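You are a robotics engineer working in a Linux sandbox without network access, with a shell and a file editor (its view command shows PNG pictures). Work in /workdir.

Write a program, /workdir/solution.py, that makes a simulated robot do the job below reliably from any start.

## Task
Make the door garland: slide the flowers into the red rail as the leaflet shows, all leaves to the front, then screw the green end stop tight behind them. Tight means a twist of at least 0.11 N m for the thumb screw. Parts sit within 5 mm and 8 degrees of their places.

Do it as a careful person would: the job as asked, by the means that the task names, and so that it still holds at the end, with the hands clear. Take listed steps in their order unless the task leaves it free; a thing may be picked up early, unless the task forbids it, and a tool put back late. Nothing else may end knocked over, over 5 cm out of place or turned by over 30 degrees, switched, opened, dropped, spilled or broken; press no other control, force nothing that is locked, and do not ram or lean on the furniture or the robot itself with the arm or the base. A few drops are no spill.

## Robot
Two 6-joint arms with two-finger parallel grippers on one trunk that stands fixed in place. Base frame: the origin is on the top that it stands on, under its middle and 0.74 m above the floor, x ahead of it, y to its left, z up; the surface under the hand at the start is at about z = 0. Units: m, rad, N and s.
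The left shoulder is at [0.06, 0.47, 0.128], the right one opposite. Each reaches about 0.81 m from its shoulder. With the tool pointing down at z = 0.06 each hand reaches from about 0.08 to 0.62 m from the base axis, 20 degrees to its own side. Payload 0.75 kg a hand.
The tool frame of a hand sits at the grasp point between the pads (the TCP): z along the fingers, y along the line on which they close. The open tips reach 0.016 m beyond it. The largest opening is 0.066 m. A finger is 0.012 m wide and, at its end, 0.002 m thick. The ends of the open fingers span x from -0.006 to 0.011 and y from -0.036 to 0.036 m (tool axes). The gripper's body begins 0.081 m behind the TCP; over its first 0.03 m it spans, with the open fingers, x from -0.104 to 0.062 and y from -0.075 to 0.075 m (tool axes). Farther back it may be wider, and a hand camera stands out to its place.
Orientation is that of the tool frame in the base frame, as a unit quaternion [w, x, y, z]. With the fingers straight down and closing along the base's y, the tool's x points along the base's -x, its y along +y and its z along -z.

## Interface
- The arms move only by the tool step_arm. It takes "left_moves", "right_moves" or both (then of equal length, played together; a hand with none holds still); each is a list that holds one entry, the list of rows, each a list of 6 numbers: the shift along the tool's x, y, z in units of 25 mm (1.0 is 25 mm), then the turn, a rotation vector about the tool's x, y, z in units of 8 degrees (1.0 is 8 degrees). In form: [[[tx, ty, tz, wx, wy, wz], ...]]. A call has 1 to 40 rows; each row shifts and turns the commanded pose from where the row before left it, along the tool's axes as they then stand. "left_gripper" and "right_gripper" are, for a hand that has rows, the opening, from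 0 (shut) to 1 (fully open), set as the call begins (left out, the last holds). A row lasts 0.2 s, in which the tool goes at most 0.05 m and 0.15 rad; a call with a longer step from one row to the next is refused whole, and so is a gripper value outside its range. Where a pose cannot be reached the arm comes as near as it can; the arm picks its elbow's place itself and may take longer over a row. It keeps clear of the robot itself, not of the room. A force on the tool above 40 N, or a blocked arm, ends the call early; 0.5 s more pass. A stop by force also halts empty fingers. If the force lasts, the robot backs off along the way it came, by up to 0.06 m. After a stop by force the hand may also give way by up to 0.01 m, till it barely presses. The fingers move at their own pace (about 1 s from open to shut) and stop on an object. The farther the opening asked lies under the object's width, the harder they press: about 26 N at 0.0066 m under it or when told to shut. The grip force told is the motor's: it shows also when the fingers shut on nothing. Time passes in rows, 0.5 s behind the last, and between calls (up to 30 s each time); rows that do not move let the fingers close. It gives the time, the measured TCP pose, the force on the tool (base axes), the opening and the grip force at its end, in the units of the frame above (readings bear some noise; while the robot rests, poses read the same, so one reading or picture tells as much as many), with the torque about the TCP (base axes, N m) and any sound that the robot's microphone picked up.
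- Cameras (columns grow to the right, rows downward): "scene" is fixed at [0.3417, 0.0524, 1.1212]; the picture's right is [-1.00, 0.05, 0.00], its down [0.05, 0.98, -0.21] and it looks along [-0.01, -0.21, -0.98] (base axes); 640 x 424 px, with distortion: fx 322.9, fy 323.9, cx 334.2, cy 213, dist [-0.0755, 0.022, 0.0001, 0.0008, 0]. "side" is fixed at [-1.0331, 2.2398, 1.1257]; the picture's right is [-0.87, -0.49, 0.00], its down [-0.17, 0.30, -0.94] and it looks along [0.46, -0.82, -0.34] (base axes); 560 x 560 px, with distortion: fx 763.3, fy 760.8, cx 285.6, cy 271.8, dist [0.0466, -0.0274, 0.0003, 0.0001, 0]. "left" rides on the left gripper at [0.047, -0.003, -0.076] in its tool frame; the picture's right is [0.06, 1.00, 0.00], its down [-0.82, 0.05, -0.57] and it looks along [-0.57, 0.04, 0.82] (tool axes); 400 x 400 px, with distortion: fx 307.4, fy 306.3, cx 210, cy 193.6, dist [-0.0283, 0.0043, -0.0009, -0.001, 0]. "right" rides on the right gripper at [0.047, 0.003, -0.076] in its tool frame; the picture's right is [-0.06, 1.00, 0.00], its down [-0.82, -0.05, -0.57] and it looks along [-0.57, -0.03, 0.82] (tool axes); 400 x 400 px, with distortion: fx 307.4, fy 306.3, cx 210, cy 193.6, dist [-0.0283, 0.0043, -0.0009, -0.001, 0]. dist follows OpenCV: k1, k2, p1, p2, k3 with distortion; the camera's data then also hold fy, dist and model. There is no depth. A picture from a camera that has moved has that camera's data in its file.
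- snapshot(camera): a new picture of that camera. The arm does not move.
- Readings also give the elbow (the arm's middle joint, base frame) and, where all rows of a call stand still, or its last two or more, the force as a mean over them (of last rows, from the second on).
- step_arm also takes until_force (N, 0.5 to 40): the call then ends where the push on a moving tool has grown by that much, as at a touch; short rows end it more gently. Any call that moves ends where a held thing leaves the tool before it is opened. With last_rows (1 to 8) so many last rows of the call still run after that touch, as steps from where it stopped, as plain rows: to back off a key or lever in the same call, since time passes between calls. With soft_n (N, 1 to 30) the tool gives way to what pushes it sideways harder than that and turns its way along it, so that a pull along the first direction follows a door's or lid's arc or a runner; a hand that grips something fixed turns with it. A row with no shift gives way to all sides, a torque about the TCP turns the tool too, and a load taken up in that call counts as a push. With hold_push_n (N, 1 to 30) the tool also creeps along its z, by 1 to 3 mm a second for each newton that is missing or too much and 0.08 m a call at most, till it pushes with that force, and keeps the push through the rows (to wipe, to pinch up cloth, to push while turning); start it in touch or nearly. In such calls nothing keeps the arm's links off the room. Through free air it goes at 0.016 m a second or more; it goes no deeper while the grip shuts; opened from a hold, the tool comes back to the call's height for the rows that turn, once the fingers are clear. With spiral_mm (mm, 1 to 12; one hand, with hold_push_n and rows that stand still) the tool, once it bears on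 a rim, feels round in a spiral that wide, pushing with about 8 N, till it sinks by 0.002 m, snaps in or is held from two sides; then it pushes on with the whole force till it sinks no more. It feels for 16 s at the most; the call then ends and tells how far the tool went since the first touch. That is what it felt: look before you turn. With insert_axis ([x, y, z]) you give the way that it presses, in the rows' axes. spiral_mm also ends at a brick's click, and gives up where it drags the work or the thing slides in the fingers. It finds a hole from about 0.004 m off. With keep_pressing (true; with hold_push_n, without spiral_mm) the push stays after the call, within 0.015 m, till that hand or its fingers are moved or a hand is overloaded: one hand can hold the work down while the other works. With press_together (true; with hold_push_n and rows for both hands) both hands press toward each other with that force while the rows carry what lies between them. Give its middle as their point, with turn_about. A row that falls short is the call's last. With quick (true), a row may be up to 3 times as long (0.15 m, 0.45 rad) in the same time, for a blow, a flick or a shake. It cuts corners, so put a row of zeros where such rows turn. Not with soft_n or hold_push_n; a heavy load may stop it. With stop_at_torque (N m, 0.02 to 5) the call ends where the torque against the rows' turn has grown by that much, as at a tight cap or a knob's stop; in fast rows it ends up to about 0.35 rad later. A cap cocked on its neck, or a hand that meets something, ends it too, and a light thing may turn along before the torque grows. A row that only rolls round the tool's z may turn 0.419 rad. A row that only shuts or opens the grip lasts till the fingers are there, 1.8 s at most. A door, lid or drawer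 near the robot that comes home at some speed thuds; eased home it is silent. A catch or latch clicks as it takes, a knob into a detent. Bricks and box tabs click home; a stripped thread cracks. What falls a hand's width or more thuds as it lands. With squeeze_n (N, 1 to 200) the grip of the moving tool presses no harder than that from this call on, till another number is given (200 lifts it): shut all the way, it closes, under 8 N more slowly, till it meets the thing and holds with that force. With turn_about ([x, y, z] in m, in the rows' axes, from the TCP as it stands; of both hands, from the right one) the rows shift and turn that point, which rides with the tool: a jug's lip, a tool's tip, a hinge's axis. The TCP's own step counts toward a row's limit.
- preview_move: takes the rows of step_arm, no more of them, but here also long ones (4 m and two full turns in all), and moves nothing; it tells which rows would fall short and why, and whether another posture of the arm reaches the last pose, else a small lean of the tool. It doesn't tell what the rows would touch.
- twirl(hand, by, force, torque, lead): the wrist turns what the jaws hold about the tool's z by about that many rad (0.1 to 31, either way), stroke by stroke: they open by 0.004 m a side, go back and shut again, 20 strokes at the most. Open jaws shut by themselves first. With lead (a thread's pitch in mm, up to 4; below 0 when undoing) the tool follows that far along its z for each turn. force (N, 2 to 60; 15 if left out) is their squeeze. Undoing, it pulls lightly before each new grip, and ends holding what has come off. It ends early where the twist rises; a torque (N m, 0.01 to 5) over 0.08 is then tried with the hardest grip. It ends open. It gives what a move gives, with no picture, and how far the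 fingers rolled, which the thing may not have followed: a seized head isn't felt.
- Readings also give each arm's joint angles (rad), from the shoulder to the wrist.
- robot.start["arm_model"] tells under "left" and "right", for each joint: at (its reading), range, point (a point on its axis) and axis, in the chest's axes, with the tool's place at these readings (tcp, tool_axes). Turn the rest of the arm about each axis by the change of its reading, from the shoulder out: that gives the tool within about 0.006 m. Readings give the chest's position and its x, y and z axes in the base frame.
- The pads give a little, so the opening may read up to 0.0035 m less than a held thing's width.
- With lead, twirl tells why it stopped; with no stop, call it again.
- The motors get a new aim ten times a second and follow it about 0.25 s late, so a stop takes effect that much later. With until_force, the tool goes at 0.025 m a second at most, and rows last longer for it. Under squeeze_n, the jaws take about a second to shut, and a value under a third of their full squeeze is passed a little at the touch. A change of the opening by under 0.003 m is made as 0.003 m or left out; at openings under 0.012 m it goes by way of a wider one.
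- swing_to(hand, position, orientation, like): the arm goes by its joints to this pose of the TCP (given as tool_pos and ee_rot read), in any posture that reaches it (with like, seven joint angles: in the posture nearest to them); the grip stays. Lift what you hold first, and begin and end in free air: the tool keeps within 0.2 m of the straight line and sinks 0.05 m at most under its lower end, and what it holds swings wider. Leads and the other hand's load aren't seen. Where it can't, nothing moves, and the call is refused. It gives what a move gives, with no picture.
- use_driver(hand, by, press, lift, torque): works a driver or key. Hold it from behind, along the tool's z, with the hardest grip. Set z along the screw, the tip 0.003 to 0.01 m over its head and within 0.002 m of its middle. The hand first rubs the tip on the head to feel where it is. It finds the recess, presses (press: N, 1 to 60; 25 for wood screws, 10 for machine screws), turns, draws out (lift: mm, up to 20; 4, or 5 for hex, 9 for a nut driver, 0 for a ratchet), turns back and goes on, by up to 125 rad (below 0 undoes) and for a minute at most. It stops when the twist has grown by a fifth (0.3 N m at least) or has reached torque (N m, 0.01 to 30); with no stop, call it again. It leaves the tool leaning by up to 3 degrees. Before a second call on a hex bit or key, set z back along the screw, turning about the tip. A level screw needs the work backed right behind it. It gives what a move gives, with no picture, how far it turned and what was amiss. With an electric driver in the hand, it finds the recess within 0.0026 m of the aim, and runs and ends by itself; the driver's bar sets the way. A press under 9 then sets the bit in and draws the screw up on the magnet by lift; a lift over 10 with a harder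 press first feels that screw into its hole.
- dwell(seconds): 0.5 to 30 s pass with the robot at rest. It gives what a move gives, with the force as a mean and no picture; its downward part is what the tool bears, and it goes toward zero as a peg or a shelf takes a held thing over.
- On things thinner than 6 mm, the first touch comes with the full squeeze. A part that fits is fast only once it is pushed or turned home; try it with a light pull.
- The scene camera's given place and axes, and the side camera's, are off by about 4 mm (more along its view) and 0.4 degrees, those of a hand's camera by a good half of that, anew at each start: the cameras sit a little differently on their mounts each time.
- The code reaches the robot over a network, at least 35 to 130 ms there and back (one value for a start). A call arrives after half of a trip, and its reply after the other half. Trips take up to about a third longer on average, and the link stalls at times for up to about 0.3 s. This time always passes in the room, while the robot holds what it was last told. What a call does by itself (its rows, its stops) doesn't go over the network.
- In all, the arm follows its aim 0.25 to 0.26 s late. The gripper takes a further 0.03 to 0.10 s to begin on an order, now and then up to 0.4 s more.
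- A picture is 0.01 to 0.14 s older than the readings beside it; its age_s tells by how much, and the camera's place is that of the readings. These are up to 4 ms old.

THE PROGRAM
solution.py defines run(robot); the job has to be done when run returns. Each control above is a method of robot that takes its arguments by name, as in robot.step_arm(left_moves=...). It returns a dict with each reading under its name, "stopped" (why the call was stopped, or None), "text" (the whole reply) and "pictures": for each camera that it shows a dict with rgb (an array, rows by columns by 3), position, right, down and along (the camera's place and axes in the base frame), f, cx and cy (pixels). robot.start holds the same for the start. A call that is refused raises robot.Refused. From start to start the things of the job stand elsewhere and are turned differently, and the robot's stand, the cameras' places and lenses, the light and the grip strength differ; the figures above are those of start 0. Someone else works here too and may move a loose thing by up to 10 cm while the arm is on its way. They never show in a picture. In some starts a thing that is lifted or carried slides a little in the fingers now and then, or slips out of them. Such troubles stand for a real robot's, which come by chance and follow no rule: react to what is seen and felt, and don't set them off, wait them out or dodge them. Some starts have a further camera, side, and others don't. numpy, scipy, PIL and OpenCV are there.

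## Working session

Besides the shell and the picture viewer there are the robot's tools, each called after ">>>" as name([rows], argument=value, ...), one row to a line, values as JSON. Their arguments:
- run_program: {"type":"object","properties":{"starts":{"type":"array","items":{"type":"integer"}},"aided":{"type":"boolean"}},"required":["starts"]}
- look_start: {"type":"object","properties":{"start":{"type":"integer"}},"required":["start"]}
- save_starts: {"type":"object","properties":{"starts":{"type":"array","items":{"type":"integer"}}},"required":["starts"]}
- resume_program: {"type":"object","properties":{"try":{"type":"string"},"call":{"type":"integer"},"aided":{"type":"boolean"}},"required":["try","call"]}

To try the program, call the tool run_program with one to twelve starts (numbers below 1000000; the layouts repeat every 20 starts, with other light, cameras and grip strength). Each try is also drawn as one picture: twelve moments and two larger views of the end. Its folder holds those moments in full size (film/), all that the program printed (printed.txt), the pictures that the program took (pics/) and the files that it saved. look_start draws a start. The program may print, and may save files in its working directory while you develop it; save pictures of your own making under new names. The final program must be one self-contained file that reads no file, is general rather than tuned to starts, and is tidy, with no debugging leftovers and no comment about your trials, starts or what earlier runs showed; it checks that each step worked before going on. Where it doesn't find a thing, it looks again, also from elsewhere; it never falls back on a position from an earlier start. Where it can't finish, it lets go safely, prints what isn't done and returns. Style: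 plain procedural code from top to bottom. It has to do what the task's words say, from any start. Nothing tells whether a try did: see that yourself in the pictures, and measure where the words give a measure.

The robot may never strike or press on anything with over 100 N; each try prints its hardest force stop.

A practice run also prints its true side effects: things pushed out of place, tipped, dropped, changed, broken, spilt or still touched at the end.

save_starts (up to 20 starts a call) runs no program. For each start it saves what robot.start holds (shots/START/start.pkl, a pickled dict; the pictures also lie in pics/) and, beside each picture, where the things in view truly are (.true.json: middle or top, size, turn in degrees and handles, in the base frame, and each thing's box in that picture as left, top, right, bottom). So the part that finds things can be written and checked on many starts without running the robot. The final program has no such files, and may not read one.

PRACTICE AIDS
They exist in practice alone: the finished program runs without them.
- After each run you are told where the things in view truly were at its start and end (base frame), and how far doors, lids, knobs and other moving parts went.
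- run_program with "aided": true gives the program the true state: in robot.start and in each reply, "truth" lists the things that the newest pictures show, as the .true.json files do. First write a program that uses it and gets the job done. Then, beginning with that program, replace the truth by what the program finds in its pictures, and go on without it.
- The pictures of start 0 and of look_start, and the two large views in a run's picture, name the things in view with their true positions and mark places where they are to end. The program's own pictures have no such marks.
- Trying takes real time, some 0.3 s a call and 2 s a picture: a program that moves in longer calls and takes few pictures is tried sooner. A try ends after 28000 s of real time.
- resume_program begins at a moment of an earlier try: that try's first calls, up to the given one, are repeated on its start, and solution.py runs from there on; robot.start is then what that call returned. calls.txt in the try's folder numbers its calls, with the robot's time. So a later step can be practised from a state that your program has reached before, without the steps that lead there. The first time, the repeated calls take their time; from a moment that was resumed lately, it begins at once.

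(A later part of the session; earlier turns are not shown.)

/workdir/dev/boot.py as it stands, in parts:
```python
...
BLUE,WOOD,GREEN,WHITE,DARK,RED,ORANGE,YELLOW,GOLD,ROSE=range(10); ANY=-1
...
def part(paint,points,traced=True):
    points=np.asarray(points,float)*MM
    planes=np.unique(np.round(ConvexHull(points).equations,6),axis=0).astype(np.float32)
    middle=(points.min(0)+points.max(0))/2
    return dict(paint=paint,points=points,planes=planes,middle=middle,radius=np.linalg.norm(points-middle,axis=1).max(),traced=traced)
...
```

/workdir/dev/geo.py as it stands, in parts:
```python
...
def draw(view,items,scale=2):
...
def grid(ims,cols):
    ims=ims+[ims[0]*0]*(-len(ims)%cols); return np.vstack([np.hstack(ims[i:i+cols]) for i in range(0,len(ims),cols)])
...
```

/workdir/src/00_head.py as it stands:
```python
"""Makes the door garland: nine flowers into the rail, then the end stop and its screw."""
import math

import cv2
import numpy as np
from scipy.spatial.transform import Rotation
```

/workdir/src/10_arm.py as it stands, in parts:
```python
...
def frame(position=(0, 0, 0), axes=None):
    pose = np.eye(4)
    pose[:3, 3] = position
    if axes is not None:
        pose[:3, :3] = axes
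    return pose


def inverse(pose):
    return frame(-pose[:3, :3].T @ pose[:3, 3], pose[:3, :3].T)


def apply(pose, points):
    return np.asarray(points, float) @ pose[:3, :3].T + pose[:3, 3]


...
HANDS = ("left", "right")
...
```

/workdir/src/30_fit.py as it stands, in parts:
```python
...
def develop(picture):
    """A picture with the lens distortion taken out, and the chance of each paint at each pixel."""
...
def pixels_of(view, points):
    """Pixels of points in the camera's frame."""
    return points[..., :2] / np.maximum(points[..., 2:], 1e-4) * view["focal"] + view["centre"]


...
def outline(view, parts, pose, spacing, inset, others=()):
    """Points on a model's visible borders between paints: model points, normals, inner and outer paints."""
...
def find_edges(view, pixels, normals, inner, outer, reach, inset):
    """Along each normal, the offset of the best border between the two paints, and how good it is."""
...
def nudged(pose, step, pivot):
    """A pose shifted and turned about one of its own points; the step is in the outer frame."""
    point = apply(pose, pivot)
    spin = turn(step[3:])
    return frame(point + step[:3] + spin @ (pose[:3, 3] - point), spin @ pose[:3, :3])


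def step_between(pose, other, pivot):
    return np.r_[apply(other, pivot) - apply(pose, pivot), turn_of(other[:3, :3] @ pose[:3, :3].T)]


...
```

View /workdir/v/m.png

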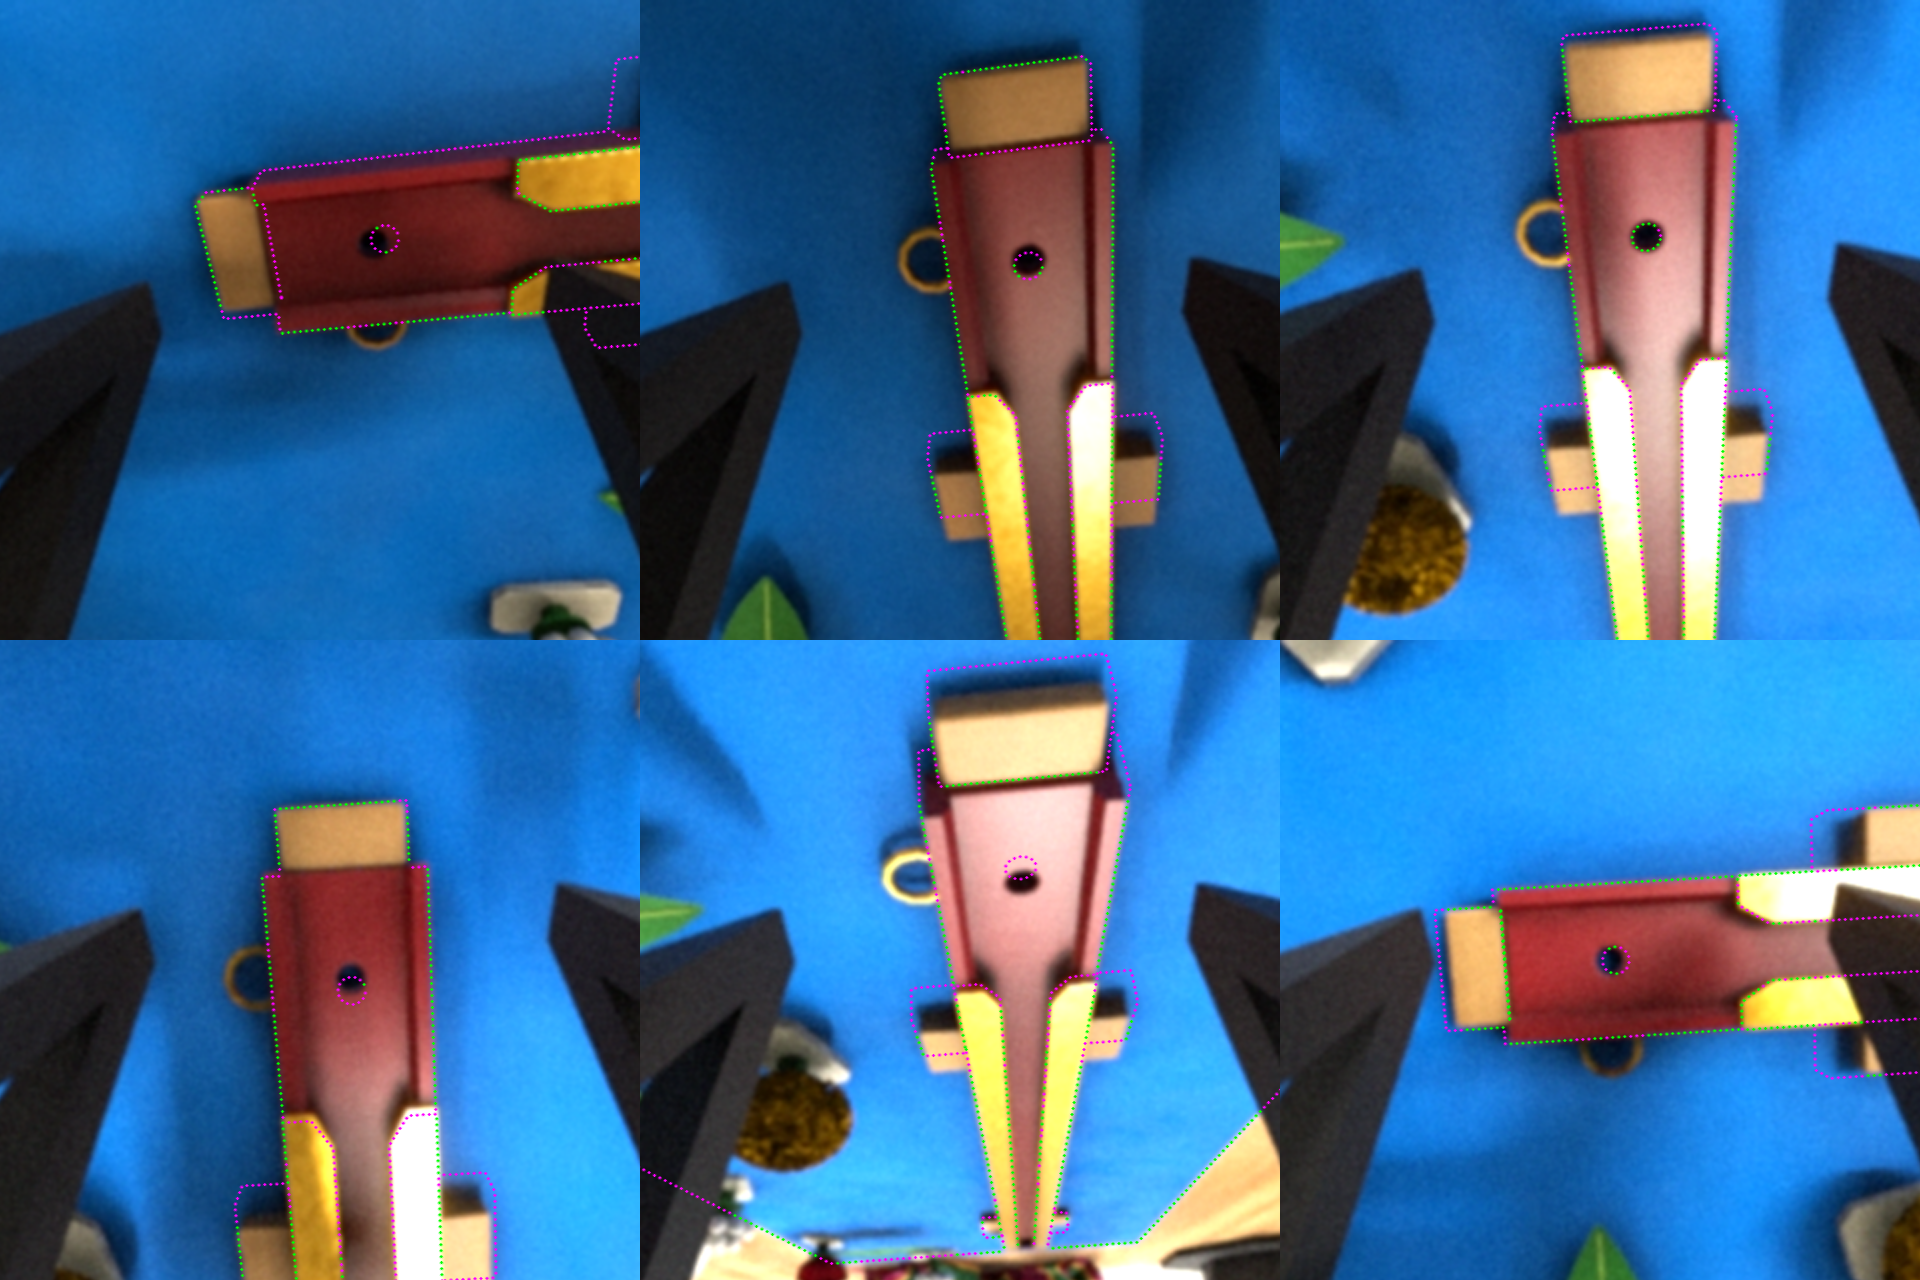

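```bash
cd /workdir; cat >> dev/geo.py <<'E'
def q2pose(r,h):
    w,x,y,z=r[h+'_ee_rot']; return frame(r[h+'_tool_pos'],Rotation.from_quat([x,y,z,w]).as_matrix())
F=dict(xa=-6,xb=6,zt=16,tt=2.5,xc=-20,xd=26,tb=26,xe=-20,xf=26,off=0)
def finger_model(g,w):
    P=[]
    for s in (-1,1):
        i=w/2+g['off']
        P.append(part(DARK,[(g['xa'],s*i,g['zt']),(g['xb'],s*i,g['zt']),(g['xa'],s*(i+g['tt']),g['zt']),(g['xb'],s*(i+g['tt']),g['zt']),
           (g['xc'],s*i,-40),(g['xd'],s*i,-40),(g['xe'],s*(i+g['tb']),-40),(g['xf'],s*(i+g['tb']),-40)]))
    return P
def bundle(make,g,free,obs,iters,spacing=4,gsd=3.0,verbose=True):
    """obs: dict(view,pose,spread,pivot,arg). optimises poses and shape parameters"""
    g=dict(g); g0=dict(g)
    for reach in iters:
        H=np.eye(len(free))/gsd**2; b=np.array([(g0[k]-g[k])/gsd**2 for k in free]); back=[]; fs=[]
        for o in obs:
            v=o['view']; M=make(g,*o.get('arg',())); bk=inverse(v['pose']); T=bk@o['pose']; piv=o['pivot']
            inset=2.5 if apply(T,piv)[2]<0.17 else 1.5
            pts,n,i,ou=outline(v,M,T,spacing,inset)
            if len(pts)<8: back.append(None); continue
            seen=apply(T,pts); px=pixels_of(v,seen); off,m=find_edges(v,px,n,i,ou,reach,inset)
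            ac=n*v['focal']/seen[:,2:]; pull=np.column_stack([ac,-(ac*seen[:,:2]).sum(1)/seen[:,2]])@bk[:3,:3]
            A=np.hstack([pull,np.cross(apply(o['pose'],pts)-apply(o['pose'],piv),pull)])
            # shape jacobian through nearest hull edge
            V=np.vstack([p['points'] for p in M]); ea=[];eb=[];base=0
            best=np.full(len(pts),1e9); IA=np.zeros(len(pts),int);IB=IA.copy();TT=np.zeros(len(pts))
            for p in M:
                k=len(p['points'])
                if p['traced']:
                    sel=np.flatnonzero((i==p['paint'])&(np.abs((pts@p['planes'][:,:3].T+p['planes'][:,3]).max(1))<2e-5))
                    if len(sel):
                        if k<=20: a,c=np.triu_indices(k,1)
                        else:
                            hh=cv2.convexHull(pixels_of(v,apply(T,p['points'])).astype(np.float32),returnPoints=False)[:,0]; a,c=hh,np.roll(hh,-1)
                        d=p['points'][c]-p['points'][a]; rel=pts[sel,None]-p['points'][a]
                        t=np.clip((rel*d).sum(2)/np.maximum((d*d).sum(1),1e-12),0,1); dist=np.linalg.norm(rel-t[...,None]*d,axis=2); j=dist.argmin(1); r=np.arange(len(sel))
                        up=dist[r,j]<best[sel]; s2=sel[up]; best[s2]=dist[r,j][up]; IA[s2]=base+a[j][up]; IB[s2]=base+c[j][up]; TT[s2]=t[r,j][up]
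                base+=k
            key=o.get('arg',())
            cache=bundle.cache
            ck=(make,tuple(sorted(g.items())),key,tuple(free))
            if ck not in cache:
                if len(cache)>40: cache.clear()
                cache[ck]=[(np.vstack([p['points'] for p in make({**g,k:g[k]+.01},*key)])-V)/.01 for k in free]
            B=np.column_stack([(((1-TT)[:,None]*D[IA]+TT[:,None]*D[IB])@o['pose'][:3,:3].T*pull).sum(1) for D in cache[ck]]) if free else np.zeros((len(pts),0))
            w=m*(m>.08)/(1+(off/max(.4*reach,.7))**2)**2*spacing/8*(best<1e-4)
            firm=np.diag(np.array(o['spread'])**-2.); tp=step_between(o['pose'],o['prior'],piv)
            Haa=A.T@(A*w[:,None])+firm; Hab=A.T@(B*w[:,None]); ba=A.T@(w*off)+firm@tp
            K=np.linalg.solve(Haa,np.column_stack([Hab,ba]))
            H+=B.T@(B*w[:,None])-Hab.T@K[:,:-1]; b+=B.T@(w*off)-Hab.T@K[:,-1]; back.append(K)
            o['found']=np.mean((m>.15)&(np.abs(off)<1.5)); o['told']=Haa-firm; fs.append(o['found'])
        d=np.linalg.solve(H,b) if free else np.zeros(0)
        for k,x in zip(free,d): g[k]+=x
        for o,K in zip(obs,back):
            if K is not None: o['pose']=nudged(o['pose'],K[:,-1]-K[:,:-1]@d,o['pivot'])
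    if verbose and free: print('found',np.mean(fs).round(2),{k:(round(float(g[k]),2),round(float(s),2)) for k,s in zip(free,np.sqrt(np.diag(np.linalg.inv(H))))})
    return g
bundle.cache={}
E
cat > dev/g2.py <<'E'
exec(open('/workdir/dev/geo.py').read())
obs=[]
def add(p,r,h):
    v=develop(p); T=q2pose(r,h); v['pose']=inverse(T)@v['given']
    obs.append(dict(view=v,pose=np.eye(4),prior=np.eye(4),pivot=[0,0,0],spread=[.0015]*3+[.004]*3,arg=(round(r[h+'_gripper_width']*1000,1),)))
for s in range(20):
    d=pickle.load(open(f'shots/{s}/start.pkl','rb'))
    for h in HANDS: add(d['pictures'][h],d,h)
for e in pickle.load(open('runs/005_start13/log.pkl','rb')):
    if 'snap' in e and e['tag'].split()[1] in('held',): add(e['pic'],e['r'],e['snap'])
g=bundle(finger_model,F,list(F)[:-1],obs,(20,15,10,8,6,4,3,3),gsd=8)
print(np.array([step_between(np.eye(4),o['pose'],[0,0,0])[:3]*1000 for o in obs[:40]]).reshape(20,6).std(0))
ims=[draw(o['view'],[(finger_model(g,*o['arg']),o['pose'])],1.2) for o in obs[:4]+obs[-4:]]
cv2.imwrite('v/m.png',grid(ims,4))
E
python3 dev/g2.py
```

```text
found 0.83 {'xa': (-1.61, 0.23), 'xb': (8.37, 0.24), 'zt': (19.44, 0.11), 'tt': (1.54, 0.24), 'xc': (-11.62, 0.23), 'xd': (26.49, 0.35), 'tb': (25.39, 0.29), 'xe': (-23.41, 0.72), 'xf': (20.76, 0.25)}
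[1.589 1.35  1.897 1.679 1.185 2.02 ]
```

View /workdir/v/m.png

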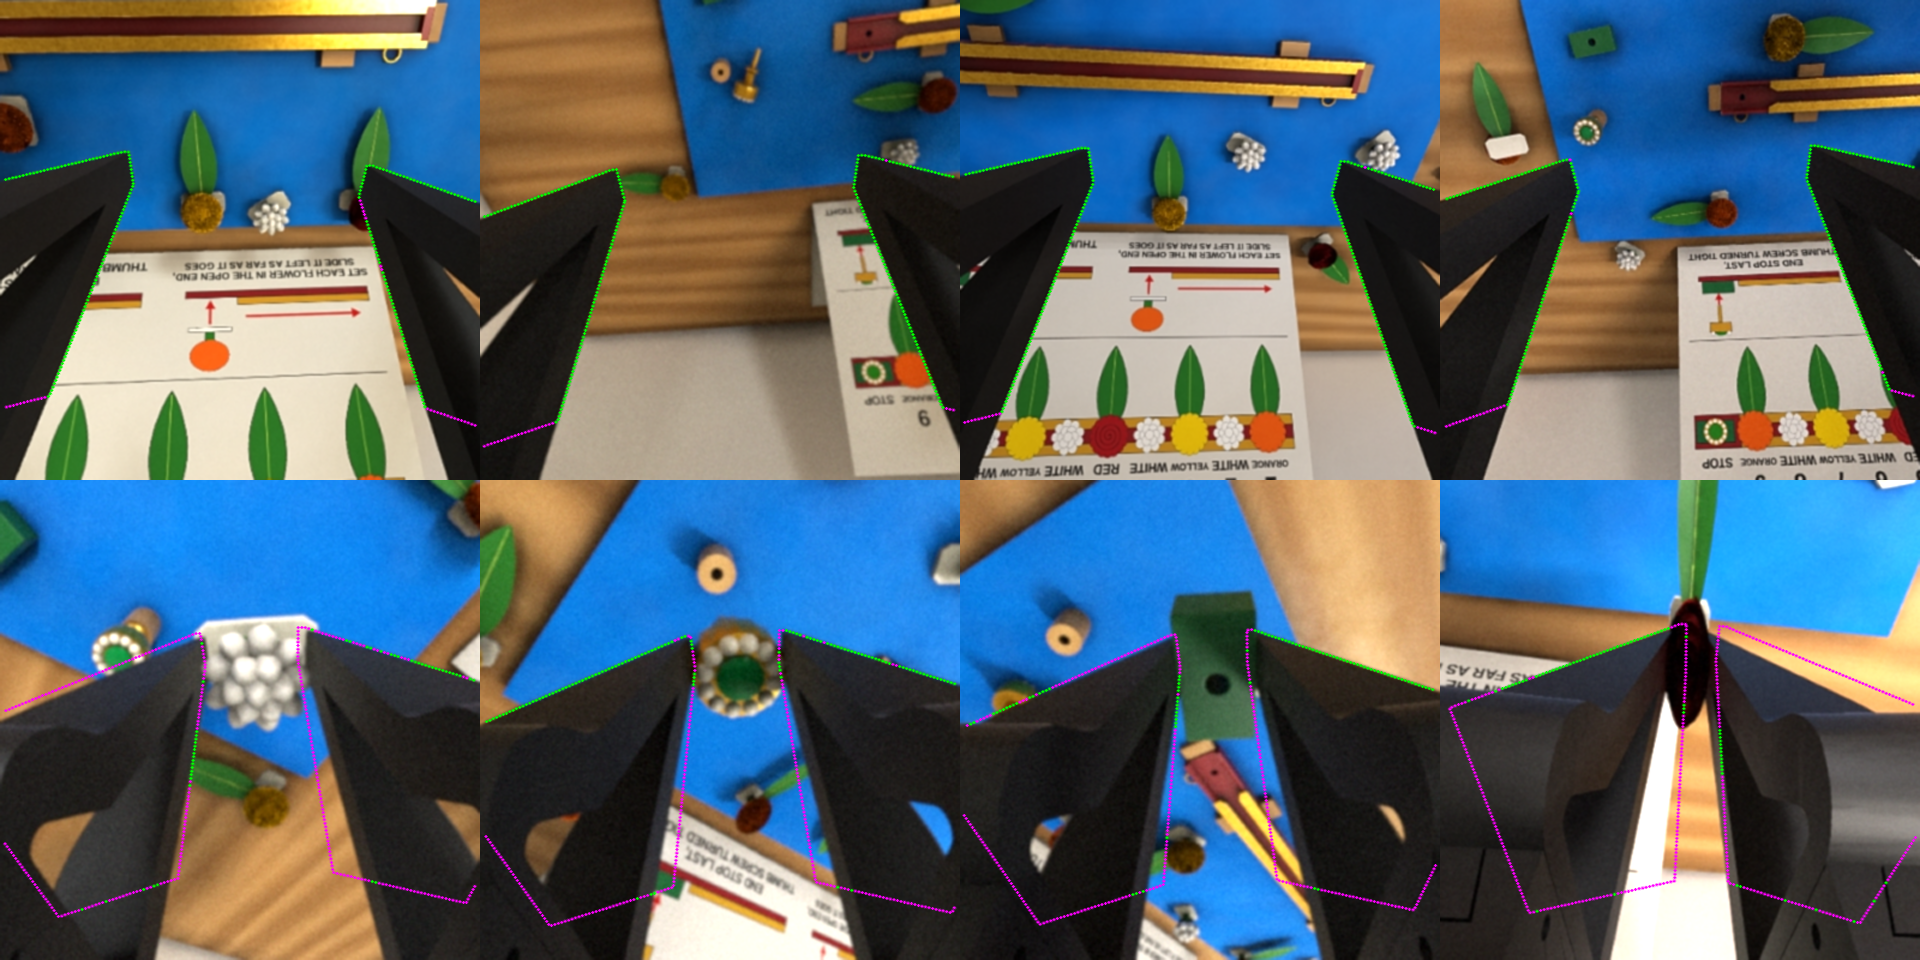

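```bash
cd /workdir && ls -la . src dev runs && cat src/00_head.py src/10_arm.py
```

```text
.:
total 52
drwxr-xr-x  9 agent agent  4096 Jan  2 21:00 .
drwxr-xr-x 22 root  root   4096 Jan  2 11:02 ..
drwxr-xr-x  2 agent agent  4096 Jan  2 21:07 dev
drwxr-xr-x  2 agent agent  4096 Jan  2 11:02 pics
drwxr-xr-x 10 agent agent  4096 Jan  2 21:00 runs
drwxr-xr-x 22 agent agent  4096 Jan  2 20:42 shots
-rw-r--r--  1 agent agent 10296 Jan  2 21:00 solution.py
drwxr-xr-x  2 agent agent  4096 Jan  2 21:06 src
drwxr-xr-x  3 agent agent  4096 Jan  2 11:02 start0
drwxr-xr-x  2 agent agent  4096 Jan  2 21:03 v

dev:
total 44
drwxr-xr-x 2 agent agent 4096 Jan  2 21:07 .
drwxr-xr-x 9 agent agent 4096 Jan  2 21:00 ..
-rw-r--r-- 1 agent agent 1641 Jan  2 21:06 boot.py
-rw-r--r-- 1 agent agent  442 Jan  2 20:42 dump.py
-rw-r--r-- 1 agent agent  604 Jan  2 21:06 g1.py
-rw-r--r-- 1 agent agent  844 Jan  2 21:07 g2.py
-rw-r--r-- 1 agent agent 6429 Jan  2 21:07 geo.py
-rw-r--r-- 1 agent agent 1441 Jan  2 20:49 kin.py
-rw-r--r-- 1 agent agent  599 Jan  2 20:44 mont.py
-rw-r--r-- 1 agent agent 2245 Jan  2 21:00 t_geo.py

runs:
total 40
drwxr-xr-x 10 agent agent 4096 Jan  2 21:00 .
drwxr-xr-x  9 agent agent 4096 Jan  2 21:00 ..
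drwxr-xr-x  4 agent agent 4096 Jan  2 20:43 002_start0
drwxr-xr-x  4 agent agent 4096 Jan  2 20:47 003_start13
drwxr-xr-x  4 agent agent 4096 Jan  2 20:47 003_start2
drwxr-xr-x  4 agent agent 4096 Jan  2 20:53 004_start11
drwxr-xr-x  4 agent agent 4096 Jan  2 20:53 004_start17
drwxr-xr-x  4 agent agent 4096 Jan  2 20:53 004_start4
drwxr-xr-x  4 agent agent 4096 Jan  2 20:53 004_start8
drwxr-xr-x  4 agent agent 4096 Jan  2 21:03 005_start13

src:
total 32
drwxr-xr-x 2 agent agent  4096 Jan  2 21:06 .
drwxr-xr-x 9 agent agent  4096 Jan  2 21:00 ..
-rw-r--r-- 1 agent agent   180 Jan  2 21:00 00_head.py
-rw-r--r-- 1 agent agent  7871 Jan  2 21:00 10_arm.py
-rw-r--r-- 1 agent agent 10003 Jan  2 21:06 30_fit.py
"""Makes the door garland: nine flowers into the rail, then the end stop and its screw."""
import math

import cv2
import numpy as np
from scipy.spatial.transform import Rotation

# ---------------------------------------------------------------- frames

X, Y, Z = np.eye(3)
MM = 0.001
DEG = math.pi / 180


def turn(vector):
    """Rotation matrix of a rotation vector."""
    return cv2.Rodrigues(np.asarray(vector, float))[0]


def turn_of(matrix):
    """Rotation vector of a rotation matrix."""
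    return Rotation.from_matrix(matrix).as_rotvec()


def frame(position=(0, 0, 0), axes=None):
    pose = np.eye(4)
    pose[:3, 3] = position
    if axes is not None:
        pose[:3, :3] = axes
    return pose


def inverse(pose):
    return frame(-pose[:3, :3].T @ pose[:3, 3], pose[:3, :3].T)


def apply(pose, points):
    return np.asarray(points, float) @ pose[:3, :3].T + pose[:3, 3]


def shifted(pose, shift):
    return frame(pose[:3, 3] + shift, pose[:3, :3])


def at_height(pose, z):
    return shifted(pose, (z - pose[2, 3]) * Z)


def unit(vector):
    return np.asarray(vector, float) / max(np.linalg.norm(vector), 1e-12)


def wrap(angle):
    return (angle + math.pi) % (2 * math.pi) - math.pi


def heading(vector):
    return math.atan2(vector[1], vector[0])


def angle_between(a, b):
    return math.acos(np.clip(unit(a) @ unit(b), -1, 1))


def shortest_turn(a, b):
    """Rotation vector that takes direction a to direction b."""
    return unit(np.cross(a, b)) * angle_between(a, b)


def down(yaw, pitch=0.0):
    """Tool axes with the fingers down and the camera looking along yaw.
    A positive pitch raises the camera's side of the hand."""
    return turn(yaw * Z) @ turn(pitch * Y) @ np.diag([-1.0, 1.0, -1.0])


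# ---------------------------------------------------------------- arm

HANDS = ("left", "right")
SIDE = {"left": 1, "right": -1}
UPPER_ARM = np.array([0.05955, 0.0, 0.3])
FOREARM, HAND_LENGTH = 0.3, 0.2
JOINT_LOW = np.array([-3.0, -1.75, 0.42, -2.95, 0.25, -2.98])
JOINT_HIGH = np.array([3.0, 1.18, 3.0, 2.95, 2.15, 2.98])
FULL_OPENING = 0.066

S = {}  # what is known of the robot and the room during a run


def shoulder(hand):
    return S["shoulder"][hand]


def forward(hand, q):
    axes = turn(q[0] * Z) @ turn(q[1] * Y)
    place = shoulder(hand) + axes @ UPPER_ARM
    axes = axes @ turn(q[2] * Y)
    place = place + FOREARM * axes[:, 2]
    axes = axes @ turn(q[3] * Z) @ turn(q[4] * Y) @ turn(q[5] * Z)
    return frame(place + HAND_LENGTH * axes[:, 2], axes)


def joints_for(hand, pose):
    wrist = pose[:3, 3] - HAND_LENGTH * pose[:3, 2] - shoulder(hand)
    upper = np.linalg.norm(UPPER_ARM)
    crank = math.atan2(UPPER_ARM[0], UPPER_ARM[2])
    bend = math.acos(np.clip((wrist @ wrist - upper ** 2 - FOREARM ** 2) / (2 * upper * FOREARM), -1, 1))
    waist = heading(wrist)
    lift = (math.atan2(math.hypot(wrist[0], wrist[1]), wrist[2]) - crank
            - math.atan2(FOREARM * math.sin(bend), upper + FOREARM * math.cos(bend)))
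    rest = (turn(waist * Z) @ turn((lift + bend + crank) * Y)).T @ pose[:3, :3]
    return np.array([waist, lift, bend + crank, math.atan2(rest[1, 2], rest[0, 2]),
                     math.acos(np.clip(rest[2, 2], -1, 1)), math.atan2(rest[2, 1], -rest[2, 0])])


def note(reply):
    S["reply"] = reply
    return reply


def read_pose(hand):
    w, x, y, z = S["reply"][hand + "_ee_rot"]
    return frame(S["reply"][hand + "_tool_pos"], Rotation.from_quat([x, y, z, w]).as_matrix())


def read_joints(hand):
    return joints_for(hand, read_pose(hand))


def opening(hand):
    return S["reply"][hand + "_gripper_width"]


def lead(hand, q, way):
    """How far each joint's aim has to lie ahead of it while it moves the given way (+1 or -1)."""
    pose = forward(hand, q)
    reach = np.linalg.norm((pose[:3, 3] - 0.14 * pose[:3, 2] - shoulder(hand))[:2])
    sag = np.array([0, -0.048 * reach, -0.010, 0, 0.003, 0])
    friction = np.array([0.003, 0.006 + 0.034 * reach, 0.010, 0.003, 0.004, 0.003])
    return sag + way * friction * S["friction"][hand]


def lean_and_yaw(hand, pose):
    """An orientation as a lean from straight down and a yaw within the wrist's range."""
    lean = shortest_turn(-Z, pose[:3, 2])
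    yaw = heading(-(turn(-lean) @ pose[:3, 0]))
    q = joints_for(hand, pose)
    middle = q[0] - q[5] - 0.5 * q[3]
    return lean, middle + wrap(yaw - middle)


def straight_path(hand, start, end, speed):
    (lean0, yaw0), (lean1, yaw1) = lean_and_yaw(hand, start), lean_and_yaw(hand, end)
    shift = end[:3, 3] - start[:3, 3]
    swing = np.linalg.norm(lean1 - lean0) + abs(yaw1 - yaw0)
    count = 1 + int(max(np.linalg.norm(shift) / (0.2 * speed), swing / min(0.105, speed)))
    return [frame(start[:3, 3] + t * shift, turn(lean0 + t * (lean1 - lean0)) @ down(yaw0 + t * (yaw1 - yaw0)))
            for t in np.arange(1, count + 1) / count]


def send_aims(hand, aims, rest=1, **options):
    """Plays a list of joint aims as rows; returns why it was stopped, or None."""
    rows, before = [], forward(hand, S["aim"][hand])
    for q in aims:
        after = forward(hand, q)
        step = inverse(before) @ after
        swing = turn_of(step[:3, :3])
        parts = 1 + int(max(np.linalg.norm(step[:3, 3]) / 0.048, np.linalg.norm(swing) / 0.145))
        for k in range(parts):
            shift = turn(-swing * k / parts) @ step[:3, 3] / parts
            rows.append([*(shift / 0.025), *(swing / parts / (8 * DEG))])
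        before = after
    rows += [[0.0] * 6] * rest
    if aims:
        S["aim"][hand] = np.array(aims[-1])
    for first in range(0, len(rows), 40):
        reply = note(S["robot"].step_arm(**{hand + "_moves": [rows[first:first + 40]]}, **options))
        if reply["stopped"]:
            S["aim"][hand] = read_joints(hand)
            S["way"][hand] = np.zeros(6)
            return reply["stopped"]
    return None


def follow(hand, joint_path, touching=False, **options):
    """Moves through joint angles, with the aims set ahead by what friction and sag take."""
    at, old_way = read_joints(hand), S["way"][hand]
    way, run, aim, aims = old_way.copy(), np.zeros(6), S["aim"][hand].copy(), []
    for q in joint_path:
        moves = np.abs(q - at) > 0.0004
        new_way = np.where(moves, np.sign(q - at), way)
        run = np.where(new_way == way, run, 0) + np.where(moves, np.abs(q - at), 0)
        way, at = new_way, np.where(moves, q, at)
        aim = np.where(moves, q + lead(hand, q, way), aim)
        aims.append(aim)
    stopped = send_aims(hand, aims, **options)
    if stopped:
        return stopped
    S["way"][hand] = way
    if not touching:
        q = read_joints(hand)
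        short = (at - q) * way
        span = np.abs(lead(hand, q, 1) - lead(hand, q, -1))
        reversed_ = (way * old_way < 0) & (run > 0.004) & (run < 0.25)
        change = np.where(reversed_, np.clip(0.25 * short / span, -0.1, 0.1), 0)
        S["friction"][hand] = np.clip(S["friction"][hand] * (1 + change), 0.5, 1.7)
        slid = (run > 0.0015) & (short < 0.8 * run)
        S["aim"][hand] = np.where(slid, q + lead(hand, q, way), S["aim"][hand])
    return None


def move_read(hand, poses, speed=0.16, **options):
    """Moves in straight lines through poses, given as the motors read them."""
    path, at = [], read_pose(hand)
    for pose in poses:
        path += straight_path(hand, at, pose, speed)
        at = pose
    return follow(hand, [joints_for(hand, pose) for pose in path], **options)


def set_grip(hand, width, rest=1, **options):
    return send_aims(hand, [], rest=rest, **{hand + "_gripper": min(1.0, width / FULL_OPENING)}, **options)


def start_arms(robot):
    S.clear()
    S.update(robot=robot, reply=robot.start, shoulder={}, aim={}, way={}, friction={})
    for hand in HANDS:
        S["shoulder"][hand] = np.add(robot.start["chest position"], robot.start["arm_model"][hand]["point"][1])
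        S["friction"][hand] = np.ones(6)
        S["way"][hand] = np.zeros(6)
        q = read_joints(hand)
        S["aim"][hand] = q + lead(hand, q, 0)
```

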